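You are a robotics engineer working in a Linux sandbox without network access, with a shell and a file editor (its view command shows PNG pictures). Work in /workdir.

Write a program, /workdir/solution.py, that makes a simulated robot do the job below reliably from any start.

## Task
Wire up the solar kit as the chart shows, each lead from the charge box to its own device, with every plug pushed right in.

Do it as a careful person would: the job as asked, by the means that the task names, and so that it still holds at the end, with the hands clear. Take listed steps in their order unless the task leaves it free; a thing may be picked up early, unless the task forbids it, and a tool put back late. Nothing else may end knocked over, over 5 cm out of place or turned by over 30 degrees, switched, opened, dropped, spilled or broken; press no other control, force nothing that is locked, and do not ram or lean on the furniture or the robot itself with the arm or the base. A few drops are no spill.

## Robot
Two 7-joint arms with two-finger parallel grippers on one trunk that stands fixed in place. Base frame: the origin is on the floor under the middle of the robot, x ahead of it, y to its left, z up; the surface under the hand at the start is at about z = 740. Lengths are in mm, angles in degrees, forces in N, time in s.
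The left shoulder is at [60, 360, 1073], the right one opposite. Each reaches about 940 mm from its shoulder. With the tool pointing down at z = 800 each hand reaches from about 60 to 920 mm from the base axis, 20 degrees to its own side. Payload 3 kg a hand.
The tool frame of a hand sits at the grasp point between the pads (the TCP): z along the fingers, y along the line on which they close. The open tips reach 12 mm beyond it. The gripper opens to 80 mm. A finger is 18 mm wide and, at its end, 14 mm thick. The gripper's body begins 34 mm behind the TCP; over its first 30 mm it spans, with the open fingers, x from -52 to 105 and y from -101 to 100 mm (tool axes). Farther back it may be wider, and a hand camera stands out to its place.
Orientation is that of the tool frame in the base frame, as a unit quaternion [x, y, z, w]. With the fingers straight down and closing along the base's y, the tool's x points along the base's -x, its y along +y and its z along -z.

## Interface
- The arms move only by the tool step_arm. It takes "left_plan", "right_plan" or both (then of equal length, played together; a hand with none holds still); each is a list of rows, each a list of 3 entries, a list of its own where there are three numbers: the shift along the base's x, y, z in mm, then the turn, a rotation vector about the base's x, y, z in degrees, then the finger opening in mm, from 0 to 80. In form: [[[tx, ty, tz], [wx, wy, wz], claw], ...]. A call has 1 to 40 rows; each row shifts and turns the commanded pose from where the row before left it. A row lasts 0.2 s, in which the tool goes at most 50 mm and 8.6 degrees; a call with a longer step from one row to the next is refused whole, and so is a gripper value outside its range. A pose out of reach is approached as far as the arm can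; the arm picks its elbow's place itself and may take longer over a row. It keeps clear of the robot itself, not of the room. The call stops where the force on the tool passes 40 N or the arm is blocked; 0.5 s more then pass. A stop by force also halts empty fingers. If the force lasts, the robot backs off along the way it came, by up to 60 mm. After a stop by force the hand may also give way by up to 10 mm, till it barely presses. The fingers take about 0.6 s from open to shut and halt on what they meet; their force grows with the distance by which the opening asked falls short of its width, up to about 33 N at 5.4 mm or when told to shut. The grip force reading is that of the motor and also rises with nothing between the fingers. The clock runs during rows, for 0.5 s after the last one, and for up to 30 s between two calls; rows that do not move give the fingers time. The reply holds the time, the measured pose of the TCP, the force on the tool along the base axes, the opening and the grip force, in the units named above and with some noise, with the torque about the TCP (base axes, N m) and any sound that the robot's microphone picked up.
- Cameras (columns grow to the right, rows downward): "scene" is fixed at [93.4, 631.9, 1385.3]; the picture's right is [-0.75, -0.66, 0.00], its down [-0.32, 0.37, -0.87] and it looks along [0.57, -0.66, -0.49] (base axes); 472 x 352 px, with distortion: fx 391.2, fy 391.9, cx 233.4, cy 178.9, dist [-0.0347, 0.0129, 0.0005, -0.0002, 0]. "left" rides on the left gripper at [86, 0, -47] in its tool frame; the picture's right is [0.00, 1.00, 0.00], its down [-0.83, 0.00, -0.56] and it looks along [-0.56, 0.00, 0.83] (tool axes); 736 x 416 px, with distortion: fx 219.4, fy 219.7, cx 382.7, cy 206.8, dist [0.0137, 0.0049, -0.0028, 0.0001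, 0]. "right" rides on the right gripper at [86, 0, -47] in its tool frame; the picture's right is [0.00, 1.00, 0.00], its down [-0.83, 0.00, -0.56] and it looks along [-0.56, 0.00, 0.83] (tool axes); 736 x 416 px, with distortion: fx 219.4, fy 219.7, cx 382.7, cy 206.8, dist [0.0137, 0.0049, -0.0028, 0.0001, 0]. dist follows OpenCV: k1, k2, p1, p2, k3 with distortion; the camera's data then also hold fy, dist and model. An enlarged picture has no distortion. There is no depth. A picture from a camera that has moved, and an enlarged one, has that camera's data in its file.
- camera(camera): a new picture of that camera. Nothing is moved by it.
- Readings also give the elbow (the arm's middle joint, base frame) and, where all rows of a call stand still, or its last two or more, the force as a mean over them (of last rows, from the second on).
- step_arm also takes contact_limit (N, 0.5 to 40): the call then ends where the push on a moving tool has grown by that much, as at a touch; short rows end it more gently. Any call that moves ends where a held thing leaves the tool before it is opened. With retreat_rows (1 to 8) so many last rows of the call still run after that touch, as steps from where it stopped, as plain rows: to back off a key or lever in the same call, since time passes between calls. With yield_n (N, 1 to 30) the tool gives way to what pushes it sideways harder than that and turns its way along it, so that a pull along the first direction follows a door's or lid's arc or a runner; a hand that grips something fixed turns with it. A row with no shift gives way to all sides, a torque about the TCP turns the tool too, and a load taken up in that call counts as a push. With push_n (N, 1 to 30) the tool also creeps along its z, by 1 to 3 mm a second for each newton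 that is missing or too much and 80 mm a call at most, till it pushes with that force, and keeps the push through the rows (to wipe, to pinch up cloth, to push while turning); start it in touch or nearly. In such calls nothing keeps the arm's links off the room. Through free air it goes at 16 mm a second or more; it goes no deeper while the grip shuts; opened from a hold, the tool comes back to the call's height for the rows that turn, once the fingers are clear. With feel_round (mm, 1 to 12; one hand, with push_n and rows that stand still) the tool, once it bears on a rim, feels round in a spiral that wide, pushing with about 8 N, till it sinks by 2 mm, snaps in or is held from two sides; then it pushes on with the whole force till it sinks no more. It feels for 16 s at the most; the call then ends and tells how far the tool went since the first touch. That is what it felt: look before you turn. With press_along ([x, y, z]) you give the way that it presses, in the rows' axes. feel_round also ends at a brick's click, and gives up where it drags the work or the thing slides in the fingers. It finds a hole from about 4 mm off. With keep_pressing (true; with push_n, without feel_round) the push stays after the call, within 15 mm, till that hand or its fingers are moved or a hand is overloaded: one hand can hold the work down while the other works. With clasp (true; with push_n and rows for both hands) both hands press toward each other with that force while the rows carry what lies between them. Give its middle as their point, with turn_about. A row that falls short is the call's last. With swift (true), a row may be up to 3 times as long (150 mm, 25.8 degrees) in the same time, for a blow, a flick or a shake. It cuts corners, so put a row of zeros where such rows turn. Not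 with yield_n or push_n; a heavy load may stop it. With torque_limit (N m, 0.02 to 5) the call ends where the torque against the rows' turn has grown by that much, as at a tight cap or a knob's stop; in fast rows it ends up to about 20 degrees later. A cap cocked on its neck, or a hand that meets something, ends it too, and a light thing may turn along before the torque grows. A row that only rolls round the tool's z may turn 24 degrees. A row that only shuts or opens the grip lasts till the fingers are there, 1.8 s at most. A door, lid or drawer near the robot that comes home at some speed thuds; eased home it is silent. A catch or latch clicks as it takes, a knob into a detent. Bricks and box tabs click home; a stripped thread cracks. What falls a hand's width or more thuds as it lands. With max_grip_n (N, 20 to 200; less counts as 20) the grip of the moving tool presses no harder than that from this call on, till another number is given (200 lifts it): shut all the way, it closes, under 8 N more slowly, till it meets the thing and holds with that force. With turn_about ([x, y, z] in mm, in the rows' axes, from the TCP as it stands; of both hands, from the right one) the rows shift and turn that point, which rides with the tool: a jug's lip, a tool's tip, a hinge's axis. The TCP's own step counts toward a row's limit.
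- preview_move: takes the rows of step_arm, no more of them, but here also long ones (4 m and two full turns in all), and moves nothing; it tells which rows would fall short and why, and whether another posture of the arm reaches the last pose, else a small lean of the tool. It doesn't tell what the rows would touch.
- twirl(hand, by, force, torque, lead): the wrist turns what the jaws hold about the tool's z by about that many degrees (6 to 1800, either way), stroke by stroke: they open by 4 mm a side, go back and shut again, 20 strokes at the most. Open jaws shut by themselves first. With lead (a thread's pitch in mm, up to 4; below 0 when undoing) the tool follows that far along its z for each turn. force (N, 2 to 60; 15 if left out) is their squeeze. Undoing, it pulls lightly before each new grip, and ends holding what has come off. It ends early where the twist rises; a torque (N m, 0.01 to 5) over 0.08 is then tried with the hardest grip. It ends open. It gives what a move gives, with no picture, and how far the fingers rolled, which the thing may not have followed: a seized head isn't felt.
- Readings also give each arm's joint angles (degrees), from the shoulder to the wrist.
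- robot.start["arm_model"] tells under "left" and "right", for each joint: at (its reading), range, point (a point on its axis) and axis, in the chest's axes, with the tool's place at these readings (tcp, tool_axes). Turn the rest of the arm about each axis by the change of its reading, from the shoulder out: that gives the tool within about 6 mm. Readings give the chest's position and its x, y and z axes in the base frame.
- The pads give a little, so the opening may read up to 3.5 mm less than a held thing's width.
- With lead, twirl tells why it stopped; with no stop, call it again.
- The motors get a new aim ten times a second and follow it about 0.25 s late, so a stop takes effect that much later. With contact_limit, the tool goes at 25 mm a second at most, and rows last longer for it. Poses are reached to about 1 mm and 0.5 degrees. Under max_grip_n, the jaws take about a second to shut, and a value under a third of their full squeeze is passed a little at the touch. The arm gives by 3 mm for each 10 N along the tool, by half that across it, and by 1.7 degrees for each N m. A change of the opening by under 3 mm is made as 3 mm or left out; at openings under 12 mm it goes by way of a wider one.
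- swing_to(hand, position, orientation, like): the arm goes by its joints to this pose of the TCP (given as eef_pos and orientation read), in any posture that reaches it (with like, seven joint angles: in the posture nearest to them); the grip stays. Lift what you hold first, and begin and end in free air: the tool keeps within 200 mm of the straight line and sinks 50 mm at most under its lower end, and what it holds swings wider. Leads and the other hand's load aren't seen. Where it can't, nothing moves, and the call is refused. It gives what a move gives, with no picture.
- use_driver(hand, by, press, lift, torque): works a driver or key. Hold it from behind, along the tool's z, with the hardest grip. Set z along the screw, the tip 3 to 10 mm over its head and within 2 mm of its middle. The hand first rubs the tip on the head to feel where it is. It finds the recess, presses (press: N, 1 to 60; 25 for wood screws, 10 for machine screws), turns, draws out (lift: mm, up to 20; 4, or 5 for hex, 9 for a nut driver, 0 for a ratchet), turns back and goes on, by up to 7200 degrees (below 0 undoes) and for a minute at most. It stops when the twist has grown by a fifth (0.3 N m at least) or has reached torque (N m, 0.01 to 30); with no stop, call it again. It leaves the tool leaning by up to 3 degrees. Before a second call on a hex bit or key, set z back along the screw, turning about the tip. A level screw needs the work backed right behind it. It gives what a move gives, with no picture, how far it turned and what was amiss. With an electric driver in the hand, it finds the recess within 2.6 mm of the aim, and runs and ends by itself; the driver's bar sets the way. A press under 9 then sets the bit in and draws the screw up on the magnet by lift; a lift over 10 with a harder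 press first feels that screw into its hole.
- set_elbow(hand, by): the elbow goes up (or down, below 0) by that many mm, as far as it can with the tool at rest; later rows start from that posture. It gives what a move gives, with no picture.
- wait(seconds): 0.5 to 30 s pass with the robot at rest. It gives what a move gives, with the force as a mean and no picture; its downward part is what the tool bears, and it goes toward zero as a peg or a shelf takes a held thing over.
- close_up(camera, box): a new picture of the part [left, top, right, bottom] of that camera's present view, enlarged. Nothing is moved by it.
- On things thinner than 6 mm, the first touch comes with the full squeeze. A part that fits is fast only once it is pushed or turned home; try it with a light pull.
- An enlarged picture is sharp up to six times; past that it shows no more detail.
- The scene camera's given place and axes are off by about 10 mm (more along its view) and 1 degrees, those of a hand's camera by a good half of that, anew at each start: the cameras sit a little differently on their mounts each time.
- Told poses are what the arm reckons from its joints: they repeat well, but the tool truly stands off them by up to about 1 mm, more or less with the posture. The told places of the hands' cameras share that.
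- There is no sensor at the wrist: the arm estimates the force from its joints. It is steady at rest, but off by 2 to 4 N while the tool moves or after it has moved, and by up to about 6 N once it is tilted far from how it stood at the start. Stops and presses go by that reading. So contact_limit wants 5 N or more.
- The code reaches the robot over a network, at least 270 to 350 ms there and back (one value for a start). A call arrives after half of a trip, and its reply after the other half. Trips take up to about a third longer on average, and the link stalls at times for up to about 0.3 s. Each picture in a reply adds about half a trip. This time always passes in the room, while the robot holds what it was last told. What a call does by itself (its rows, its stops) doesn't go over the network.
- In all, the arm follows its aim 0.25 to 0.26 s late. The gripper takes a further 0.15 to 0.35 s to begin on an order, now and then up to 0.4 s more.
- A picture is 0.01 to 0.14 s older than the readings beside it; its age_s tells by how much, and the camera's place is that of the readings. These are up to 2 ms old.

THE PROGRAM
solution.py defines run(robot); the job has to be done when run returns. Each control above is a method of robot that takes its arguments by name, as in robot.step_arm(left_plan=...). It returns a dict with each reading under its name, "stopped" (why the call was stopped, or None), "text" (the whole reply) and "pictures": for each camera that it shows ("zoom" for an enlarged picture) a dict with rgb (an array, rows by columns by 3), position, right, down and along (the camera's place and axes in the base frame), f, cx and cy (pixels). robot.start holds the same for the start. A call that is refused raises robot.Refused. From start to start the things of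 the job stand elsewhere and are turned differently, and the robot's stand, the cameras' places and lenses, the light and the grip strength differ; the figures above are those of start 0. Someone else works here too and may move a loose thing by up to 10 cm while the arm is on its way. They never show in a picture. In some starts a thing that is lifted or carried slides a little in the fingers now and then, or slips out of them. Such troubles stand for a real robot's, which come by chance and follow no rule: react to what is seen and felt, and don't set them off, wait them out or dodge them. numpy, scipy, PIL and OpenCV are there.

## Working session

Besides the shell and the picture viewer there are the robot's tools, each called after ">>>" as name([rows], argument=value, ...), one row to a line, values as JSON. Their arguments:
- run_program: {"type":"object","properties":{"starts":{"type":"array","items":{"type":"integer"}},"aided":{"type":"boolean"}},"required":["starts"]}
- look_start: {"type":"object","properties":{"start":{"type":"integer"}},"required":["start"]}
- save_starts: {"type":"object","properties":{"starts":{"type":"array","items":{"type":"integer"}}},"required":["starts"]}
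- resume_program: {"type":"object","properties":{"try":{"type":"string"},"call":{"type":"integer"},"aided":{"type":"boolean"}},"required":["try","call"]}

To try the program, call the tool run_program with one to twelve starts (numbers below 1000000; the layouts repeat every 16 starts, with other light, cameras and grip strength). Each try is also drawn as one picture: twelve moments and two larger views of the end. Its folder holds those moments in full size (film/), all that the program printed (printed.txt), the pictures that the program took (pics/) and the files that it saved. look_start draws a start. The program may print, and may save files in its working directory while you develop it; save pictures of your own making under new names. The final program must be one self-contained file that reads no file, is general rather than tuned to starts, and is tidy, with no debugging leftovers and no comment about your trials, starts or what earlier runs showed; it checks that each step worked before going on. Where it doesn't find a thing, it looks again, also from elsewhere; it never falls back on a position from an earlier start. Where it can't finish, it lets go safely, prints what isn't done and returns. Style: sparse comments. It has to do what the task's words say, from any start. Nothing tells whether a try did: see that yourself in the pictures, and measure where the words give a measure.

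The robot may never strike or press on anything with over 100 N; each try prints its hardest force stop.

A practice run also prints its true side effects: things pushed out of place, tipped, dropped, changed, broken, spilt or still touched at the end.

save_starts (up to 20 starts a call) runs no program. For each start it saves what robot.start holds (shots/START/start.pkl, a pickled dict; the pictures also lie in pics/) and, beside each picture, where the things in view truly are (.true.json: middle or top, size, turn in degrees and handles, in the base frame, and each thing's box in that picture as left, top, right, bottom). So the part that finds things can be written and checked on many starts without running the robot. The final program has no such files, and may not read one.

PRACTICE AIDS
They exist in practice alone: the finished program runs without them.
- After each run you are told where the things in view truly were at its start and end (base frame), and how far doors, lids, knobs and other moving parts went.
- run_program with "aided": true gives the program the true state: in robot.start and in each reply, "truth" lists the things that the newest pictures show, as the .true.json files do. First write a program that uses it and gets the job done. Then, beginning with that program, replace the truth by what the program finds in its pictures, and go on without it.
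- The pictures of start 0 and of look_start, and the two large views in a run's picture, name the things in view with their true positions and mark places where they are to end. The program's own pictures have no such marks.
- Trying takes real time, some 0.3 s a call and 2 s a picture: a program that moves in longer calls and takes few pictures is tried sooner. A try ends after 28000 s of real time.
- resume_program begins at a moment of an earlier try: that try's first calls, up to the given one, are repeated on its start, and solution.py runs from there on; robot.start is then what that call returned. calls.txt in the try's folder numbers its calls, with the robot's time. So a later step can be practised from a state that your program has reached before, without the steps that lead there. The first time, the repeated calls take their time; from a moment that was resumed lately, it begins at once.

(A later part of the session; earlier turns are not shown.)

View /workdir/v/tops.png

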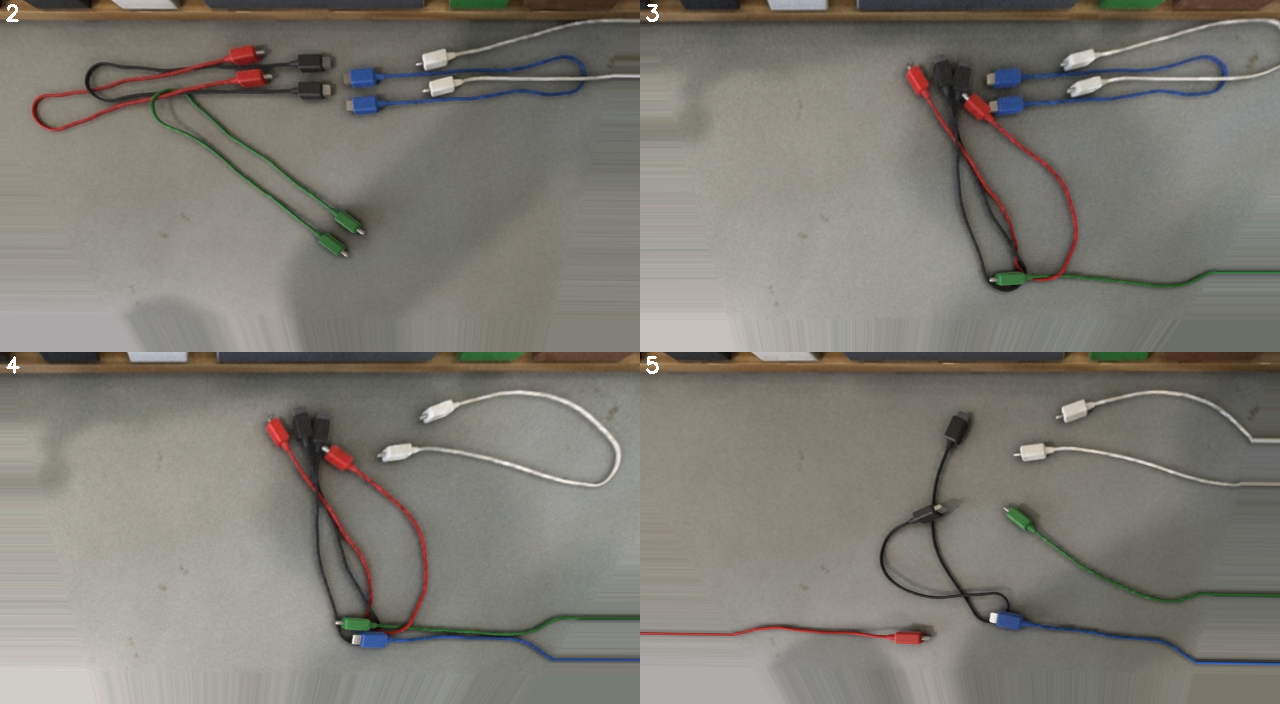

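```bash
cd /workdir && ls src runs | head -80 && wc -l src/*.py && cat build.sh
```

```text
runs:
002_start1
003_start0
004_start0
004_start2
004_start7
005_start7
006_start0
007_start0
008_start0
009_start18
009_start22
009_start24
009_start28
009_start31
009_start39
010_start0
011_start0
012_start17
012_start18
012_start24
012_start26
012_start31
012_start39
013_start0
014_start0
014_start1
014_start10
014_start15
014_start2
014_start6
014_start7
014_start8
015_start0
015_start11
015_start13
015_start14
015_start15
015_start3
015_start4
015_start5
015_start6
015_start7
015_start8
015_start9
016_start48
016_start49
016_start50
016_start51
016_start53
016_start55
016_start56
016_start57
016_start58
016_start59
016_start60
016_start62
017_start56

src:
a_core.py
b_kit.py
c_sight.py
d_plan.py
e_hands.py
f_job.py
m1.py
r1.py
x1.py
x2.py
x3.py
x4.py
x5.py
x6.py
x7.py
z_dbg.py
  240 src/a_core.py
  153 src/b_kit.py
  228 src/c_sight.py
  190 src/d_plan.py
  198 src/e_hands.py
  247 src/f_job.py
   20 src/m1.py
   40 src/r1.py
   45 src/x1.py
   50 src/x2.py
   20 src/x3.py
   54 src/x4.py
    9 src/x5.py
   32 src/x6.py
   29 src/x7.py
   41 src/z_dbg.py
 1596 total
#!/bin/bash
# build.sh MAIN : debug build
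cd /workdir; cat src/[a-h]_*.py src/z_dbg.py $1 > solution.py; python3 -m py_compile solution.py
```

```bash
cd /workdir && cat src/a_core.py src/b_kit.py
```

```text
"""Wires up the solar kit: each lead from its socket on the charge box to its own device."""
from dataclasses import dataclass, replace
from itertools import product

import cv2
import numpy as np
from scipy import ndimage
from scipy.optimize import least_squares
from scipy.spatial import cKDTree
from scipy.spatial.transform import Rotation

X, Y, Z = np.eye(3)
CHART = {"red": "battery", "yellow": "panel", "white": "lamp", "green": "lantern", "blue": "fan", "black": "radio"}
FACES = {"panel": (0.26, 0.27, 0.27), "lamp": (1.05, 1.04, 1.0), "lantern": (0.3, 0.62, 0.32),
         "fan": (0.24, 0.43, 0.78), "radio": (0.54, 0.37, 0.28)}
PAINT = {"red": (200, 35, 30), "yellow": (225, 185, 30), "white": (225, 225, 220),
         "green": (40, 135, 55), "blue": (35, 85, 185), "black": (35, 35, 38)}
BOX_SOCKETS = dict(zip(PAINT, (100, 60, 20, -20, -60, -100)))
HUES = {"red": (27, 16, 0.95), "yellow": (84, 13, 1.05), "green": (155, 30, 0.45), "blue": (-115, 35, 0.75)}
FLAT = ("blue", "black")
SOCKET_HEIGHT = 52.0
TABLE_DEPTH, TABLE_HALF_WIDTH = 500.0, 700.0
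MOST_MOVES = 30


class Trouble(Exception):
    pass


def turn(axis, degrees):
    return Rotation.from_rotvec(np.multiply(axis, degrees), degrees=True).as_matrix()


def rotvec(R):
    return Rotation.from_matrix(R).as_rotvec(degrees=True)


def wrap(angle):
    return (angle + 180.0) % 360.0 - 180.0


def ramp(value, zero, one):
    return np.clip((value - zero) / (one - zero), 0, 1)


def heading(yaw):
    return turn(Z, yaw) @ X


def tool(yaw, tilt, roll=0.0):
    """Fingers down, leaning by tilt towards the heading yaw, with the camera behind them."""
    return turn(Z, yaw) @ turn(X, roll) @ turn(Y, 180.0 - tilt)


class View:
    """An undistorted picture with the place of its camera."""

    def __init__(self, picture, mount_error):
        self.rgb = np.asarray(picture["rgb"], np.uint8)
        self.f = picture["f"]
        self.middle = np.array([picture["cx"], picture["cy"]])
        self.told_at = np.array(picture["position"], float)
        axes = np.stack([picture["right"], picture["down"], picture["along"]], 1)
        self.told_axes = Rotation.from_matrix(axes).as_matrix()
        self.correct(mount_error)

    def correct(self, mount_error):
        self.at = self.told_at + self.told_axes @ mount_error[:3]
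        self.axes = self.told_axes @ turn(mount_error[3:], 1)

    def project(self, points):
        q = (np.asarray(points) - self.at) @ self.axes
        return q[..., :2] / np.maximum(q[..., 2:], 1e-3) * self.f + self.middle

    def homography(self, origin, across, down):
        lens = np.array([[self.f, 0, self.middle[0]], [0, self.f, self.middle[1]], [0, 0, 1]])
        return lens @ self.axes.T @ np.stack([across, down, origin - self.at], 1)

    def warp(self, image, origin, across, down, shape, border=cv2.BORDER_CONSTANT):
        return cv2.warpPerspective(image, self.homography(origin, across, down), shape[::-1], borderMode=border,
                                   flags=cv2.INTER_LINEAR | cv2.WARP_INVERSE_MAP)

    def plane(self, *grid):
        """The picture laid onto a plane, and where on it the picture has data."""
        seen = self.warp(np.full(self.rgb.shape[:2], 255, np.uint8), *grid) == 255
        return self.warp(self.rgb, *grid, cv2.BORDER_REPLICATE).astype(np.float32), seen


class Arm:
    def __init__(self, robot, name, readings):
        self.robot, self.name, self.readings = robot, name, readings
        self.side = 1 if name == "left" else -1
        self.opening = float(np.clip(self.read("grip_width"), 0, 80))
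        self.shoulder = np.add(robot.start["chest position"], robot.start["arm_model"][name]["point"][0])
        self.kit, self.heard = None, ""
        self.mount_error = np.zeros(6)
        self.lens = robot.start["pictures"][name]
        self.mounts = []
        self.note_mount(View(self.lens, self.mount_error))

    def read(self, what):
        return np.array(self.readings[f"{self.name}_{what}"], float)

    @property
    def at(self):
        return self.read("eef_pos")

    @property
    def axes(self):
        return Rotation.from_quat(self.read("orientation")).as_matrix()

    def note_mount(self, view):
        self.mounts.append((self.axes.T @ (view.told_at - self.at), self.axes.T @ view.told_axes))
        self.mount_at = np.mean([m[0] for m in self.mounts], 0)
        self.mount_axes = Rotation.from_matrix([m[1] for m in self.mounts]).mean().as_matrix()

    def pose(self, at, yaw, tilt):
        """A pose of the tool, from the kit's frame to the base's."""
        return self.kit.base(at), tool(self.kit.yaw + yaw, tilt)

    def unwound(self, yaw):
        """The same heading, within the turn that the wrist can make."""
        return wrap(yaw + 50 * self.side) - 50 * self.side

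    @property
    def yaw(self):
        across = self.axes[:, 1]
        return self.unwound(np.degrees(np.arctan2(-across[0], across[1])) - self.kit.yaw)

    @property
    def tilt(self):
        return np.degrees(np.arcsin(-self.axes[2, 0]))

    @property
    def place(self):
        return self.kit.local(self.at)

    def strain(self, at, yaw, tilt=28):
        """A cost that rises as a place and heading in the kit's frame near the end of the arm's reach."""
        way = self.kit.base(at) - self.shoulder
        twist = (self.unwound(yaw) - np.degrees(np.arctan2(way[..., 1], way[..., 0]))) * self.side
        to_wrist = np.linalg.norm(way[..., :2], axis=-1) - 210 * np.sin(np.radians(tilt)) * np.cos(np.radians(twist))
        return 30 * (ramp(twist, 95, 135) ** 2 + ramp(twist, -150, -200) ** 2
                     + ramp(to_wrist, 760, 815) ** 2 + ramp(to_wrist, 270, 220) ** 2)

    def within_reach(self, at, R):
        """The pose, shifted level if the arm would be folded tight or at full stretch there."""
        way = at - R[:, 2] * 210 - self.shoulder
        level = np.linalg.norm(way[:2])
        least, most = (np.sqrt(max(radius ** 2 - way[2] ** 2, 0)) for radius in (335, 775))
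        return at + way * (1, 1, 0) * (np.clip(level, least, most) / level - 1), R

    def halfway(self, start, end, yaw, tilt):
        """The pose by which the hand passes between two places in the kit's frame as it takes on this yaw and tilt."""
        return self.within_reach(*self.pose((start + end) / 2, (self.yaw + self.unwound(yaw)) / 2, (self.tilt + tilt) / 2))

    def rows(self, poses, step=40.0, spin=8.0):
        rows, p0, R0 = [], self.at, self.axes
        for p, R in poses:
            shift, twist = np.asarray(p) - p0, rotvec(R @ R0.T)
            n = int(max(np.linalg.norm(shift) / step, np.linalg.norm(twist) / spin)) + 1
            rows += [[(shift / n).tolist(), (twist / n).tolist(), self.opening]] * n
            p0, R0 = np.asarray(p), R
        return rows

    def still(self, n):
        return [[[0.0] * 3, [0.0] * 3, self.opening]] * n

    def note(self, reply):
        self.readings.update(reply)
        self.heard += " ".join(line for line in reply["text"].splitlines() if line.startswith("heard"))
        dbg_move(self, reply)  #DBG
        return reply

    def play(self, rows, **options):
        """Runs the rows and returns why they were stopped, if they were."""
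        for i in range(0, len(rows), 40):
            reply = self.note(self.robot.step_arm(**{f"{self.name}_plan": rows[i:i + 40]}, **options))
            if reply["stopped"]:
                return reply["stopped"]
        return None

    def go(self, *poses, step=40.0, spin=8.0, settle=0, **options):
        return self.play(self.rows(poses, step, spin) + self.still(settle), **options)

    def reaches(self, *poses):
        rows = self.rows(poses, step=400.0, spin=70.0)
        reply = self.robot.preview_move(**{f"{self.name}_plan": rows})
        if "fall short" in reply["text"]: dbg(reply["text"])  #DBG
        return "fall short" not in reply["text"]

    def raise_elbow(self):
        aside = np.cross(Z, self.at - self.axes[:, 2] * 210 - self.shoulder)
        if abs((self.read("elbow") - self.shoulder) @ aside) > 110 * np.linalg.norm(aside):
            self.note(self.robot.set_elbow(hand=self.name, by=250))

    @property
    def contorted(self):
        return (abs(self.read("joint angles")[[0, 2, 4]]) > 105).any()

    def is_at(self, at, R):
        return np.linalg.norm(self.at - at) < 6 and np.linalg.norm(rotvec(R @ self.axes.T)) < 4

    def rest(self):
        """Takes the hand out of the other arm's way, with the elbow up."""
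        at, R = self.shoulder + (340, 190 * self.side, -20), tool(0, 0)
        self.go(self.within_reach((self.at + at) / 2, tool(self.yaw / 2 if self.kit else 0, 0)), (at, R))
        if self.contorted or not self.is_at(at, R):
            self.note(self.robot.swing_to(hand=self.name, position=at.tolist(), orientation=[0.0, 1.0, 0.0, 0.0],
                                          like=[0.0, -20.0, 0.0, 130.0, 0.0, 70.0, 0.0]))
        if not self.is_at(at, R):
            raise Trouble(f"the {self.name} arm is stuck")
        self.raise_elbow()

    def grip(self, opening, **options):
        self.opening = float(opening)
        self.play(self.still(2), **options)
        return float(self.read("grip_width"))

    def look(self, points):
        """An enlarged picture of the part of the view that holds these points."""
        axes = self.axes @ self.mount_axes
        q = (np.asarray(points) - self.at - self.axes @ self.mount_at) @ axes - self.mount_error[:3]
        q = q @ turn(self.mount_error[3:], 1)
        pixels = q[:, :2] / np.maximum(q[:, 2:], 1.0) * self.lens["f"] + [self.lens["cx"], self.lens["cy"]]
        full = np.array(self.lens["rgb"].shape[1::-1])
        low, high = np.clip(pixels.min(0), 0, full), np.clip(pixels.max(0), 0, full)
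        size = full * np.clip(((high - low) / full).max(), 1 / 6, 0.98)
        low = np.clip((low + high - size) / 2, 0, full - size)
        box = [int(v) for v in (*low, *(low + size))]
        view = View(self.robot.close_up(camera=self.name, box=box)["pictures"]["zoom"], self.mount_error)
        if len(self.mounts) < 30:
            self.note_mount(view)
        return view


def around(centre, half):
    return np.asarray(centre) + np.array([[a, b, c] for a in (-1, 1) for b in (-1, 1) for c in (-1, 1)]) * half


# ---- the sockets ----

def plate_pattern(flat, u, v, ground, plate=185.0):
    """A socket's light plate and dark hole, drawn over the coordinates u, v (mm from its middle)."""
    def inside(distance):
        return np.clip(0.5 - distance / 0.6, 0, 1)[..., None]

    hole = np.maximum(abs(u) - 7.0, abs(v) - 3.2) if flat else np.hypot(u, v) - 3.6
    image = ground + (plate - ground) * inside(np.maximum(abs(u) - 11, abs(v) - 8))
    return (image + (40.0 - image) * inside(hole)).astype(np.float32)


def box_pattern():
    """The front of the charge box at 1 mm a pixel: six sockets, each under the colour of its lead."""
    v, u = np.mgrid[42:-17:-1, 122:-123:-1].astype(float)
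    image = np.full(u.shape + (3,), 80.0)
    for colour, y in BOX_SOCKETS.items():
        image = plate_pattern(colour in FLAT, u - y, v, image)
        image[(abs(u - y) <= 16) & (abs(v - 33) <= 5)] = PAINT[colour]
    return cv2.GaussianBlur(image, (0, 0), 1.2)


def best_match(image, pattern):
    """Score and sub-pixel place (column, row) of the pattern's corner."""
    scores = cv2.matchTemplate(image, pattern, cv2.TM_CCOEFF_NORMED)
    _, score, _, (c, r) = cv2.minMaxLoc(scores)
    if not (0 < r < scores.shape[0] - 1 and 0 < c < scores.shape[1] - 1):
        return 0.0, np.array([c, r], float)
    fine = [(a - b) / min(2 * (a - 2 * m + b), -1e-9) for a, m, b in (scores[r, c - 1:c + 2], scores[r - 1:r + 2, c])]
    return score, np.array([c, r]) + fine


def find_box(view, guess, yaw, reach):
    """The middle of the box's row of sockets, sought within reach (ahead, aside, up) of a guess."""
    ahead, left = heading(yaw), heading(yaw + 90)
    pattern, best = box_pattern(), (0.0, None)
    shape = (pattern.shape[0] + 2 * reach[2], pattern.shape[1] + 2 * reach[1])
    for depth in np.arange(-reach[0], reach[0] + 1, 4.0):
        corner = guess + ahead * depth + left * reach[1] + Z * reach[2]
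        image, seen = view.plane(corner + left * 122 + Z * 42, -left, -Z, shape)
        image[~seen] = 80
        score, (c, r) = best_match(cv2.GaussianBlur(image, (0, 0), 1.0), pattern)
        if score > best[0]:
            best = score, corner - left * c - Z * r
    return best[1] if best[0] > 0.5 else None


def find_plate(view, guess, yaw, flat, reach=5.0, pale=False):
    """The middle of a socket on the upright plane through the guess."""
    left, cell = heading(yaw + 90), 0.2
    v, u = np.mgrid[50:-51:-1, 70:-71:-1] * cell
    pattern = plate_pattern(flat, u, v, np.full(u.shape + (1,), 205.0 if pale else 70.0))[..., 0]
    n = int(reach / cell)
    corner = guess + (left + Z) * n * cell
    image, seen = view.plane(corner + left * 14 + Z * 10, -left * cell, -Z * cell, (101 + 2 * n, 141 + 2 * n))
    score, (c, r) = best_match(cv2.GaussianBlur(image.min(2), (0, 0), 1.0), cv2.GaussianBlur(pattern, (0, 0), 1.5))
    if score < 0.75 or not seen[int(r):int(r) + 101, int(c):int(c) + 141].all():
        return None
    return corner - (left * c + Z * r) * cell


def box_sightings(view, middle, yaw):
    sightings = []
    for colour, y in BOX_SOCKETS.items():
        place = find_plate(view, middle + heading(yaw + 90) * y, yaw, colour in FLAT)
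        if place is not None:
            sightings.append((y, *view.project(place)))
    return np.array(sightings)


def adjust(seen, middle, yaw):
    """The camera's mounting error and the box's place that best explain all sightings."""
    def misfit(x):
        parts = [x[:3] / 30.0, x[3:6] / 2.0, x[9:] / 30.0]
        for view, sightings in seen:
            view.correct(x[:6])
            places = x[6:9] + sightings[:, :1] * heading(x[9] + 90)
            parts.append((view.project(places) - sightings[:, 1:]).ravel() * 250.0 / view.f)
        return np.concatenate(parts)

    fit = least_squares(misfit, np.r_[np.zeros(6), middle, yaw], loss="soft_l1", f_scale=0.5)
    return fit.x[:6], fit.x[6:9], fit.x[9], np.sqrt(np.mean(misfit(fit.x)[7:] ** 2))


class Kit:
    """The kit as one arm and its camera see it. Its frame: x into the sockets, y to the left, z up from the table."""

    def __init__(self, middle, yaw):
        self.middle, self.yaw = middle, yaw
        self.axes = turn(Z, yaw)
        self.origin = middle - Z * SOCKET_HEIGHT

    def base(self, points):
        return self.origin + np.asarray(points, float) @ self.axes.T

    def local(self, points):
        return (np.asarray(points) - self.origin) @ self.axes


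def facing(arm, target, R, distance):
    """The pose that shows the target clear of the fingers."""
    ray = R @ arm.mount_axes @ turn(X, 6) @ Z
    return target - ray * distance - R @ arm.mount_at, R


def calibrate(arm, middle):
    """Looks at the charge box from several sides to learn how the camera sits on the hand."""
    seen, yaw, error = [], 0.0, np.inf
    arm.opening = 80.0
    for distance, swing, tilt, roll in ((340, 0, 20, 0), (270, -35, 30, 0), (270, 35, 30, 0), (260, 0, 30, 30),
                                        (260, 0, 30, -30), (330, 0, 5, 0), (210, 0, 40, 0), (215, 0, 28, 0)):
        arm.go(facing(arm, middle, tool(yaw + swing * arm.side, tilt, roll), distance))
        view = arm.look(around(middle + Z * 12, (10, 140, 45)))
        found = find_box(view, middle, yaw, (28, 25, 25) if seen else (60, 60, 45))
        sightings = [] if found is None else box_sightings(view, found, yaw)
        if len(sightings) >= 3:
            seen.append((view, sightings))
            arm.mount_error, middle, yaw, error = adjust(seen, found, yaw)
    dbg('calib', arm.name, [len(s) for _, s in seen], arm.mount_error, middle, yaw, error)  #DBG
    if len(seen) < 5 or error > 1.0:
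        raise Trouble(f"the {arm.name} camera could not measure the charge box")
    return Kit(middle, yaw)


def device_lead(view, kit, place):
    """The lead that the chart gives to the device round this socket, which is known by its face."""
    face = view.plane(place + kit.axes @ [0, 20, 50], -kit.axes[:, 1], -Z, (75, 41))[0] + 8
    plate = np.median(face[[44, 56], 12:29], (0, 1))
    paint = np.log(np.median(face[62:72, 12:29], (0, 1)) / plate)
    device = min(FACES, key=lambda name: np.linalg.norm(paint - np.log(FACES[name])) + 2 * np.std(paint - np.log(FACES[name])))
    lettering = np.log(face[3:13] / plate)
    if device == "panel" and np.mean(lettering[..., 1] - lettering[..., 2] > 0.45) > 0.08:
        device = "battery"
    return next(colour for colour in CHART if CHART[colour] == device)


def find_devices(arm, kit, distance):
    """The sockets of the devices on this arm's side of the charge box, by the colour of their lead."""
    sightings = {}
    for middle in arm.side * np.array([200, 310, 420]):
        arm.go(facing(arm, kit.base([0, middle, SOCKET_HEIGHT]), tool(kit.yaw, 26), distance))
        view = arm.look(kit.base(around((0, middle, 65), (5, 90, 45))))
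        for y in middle + arm.side * np.arange(-64, 65, 8):
            guess = kit.base([0, y, SOCKET_HEIGHT])
            for flat, pale in ((False, False), (True, False), (False, True)):
                place = find_plate(view, guess, kit.yaw, flat, pale=pale)
                colour = None if place is None else device_lead(view, kit, place)
                if colour and (colour in FLAT, CHART[colour] == "lamp") == (flat, pale):
                    sightings.setdefault(colour, []).append(kit.local(place))
    dbg('devices', {c: np.array(p) for c, p in sightings.items()})  #DBG
    return {colour: np.median(places, 0) for colour, places in sightings.items() if np.ptp(places, axis=0).max() < 5}
```

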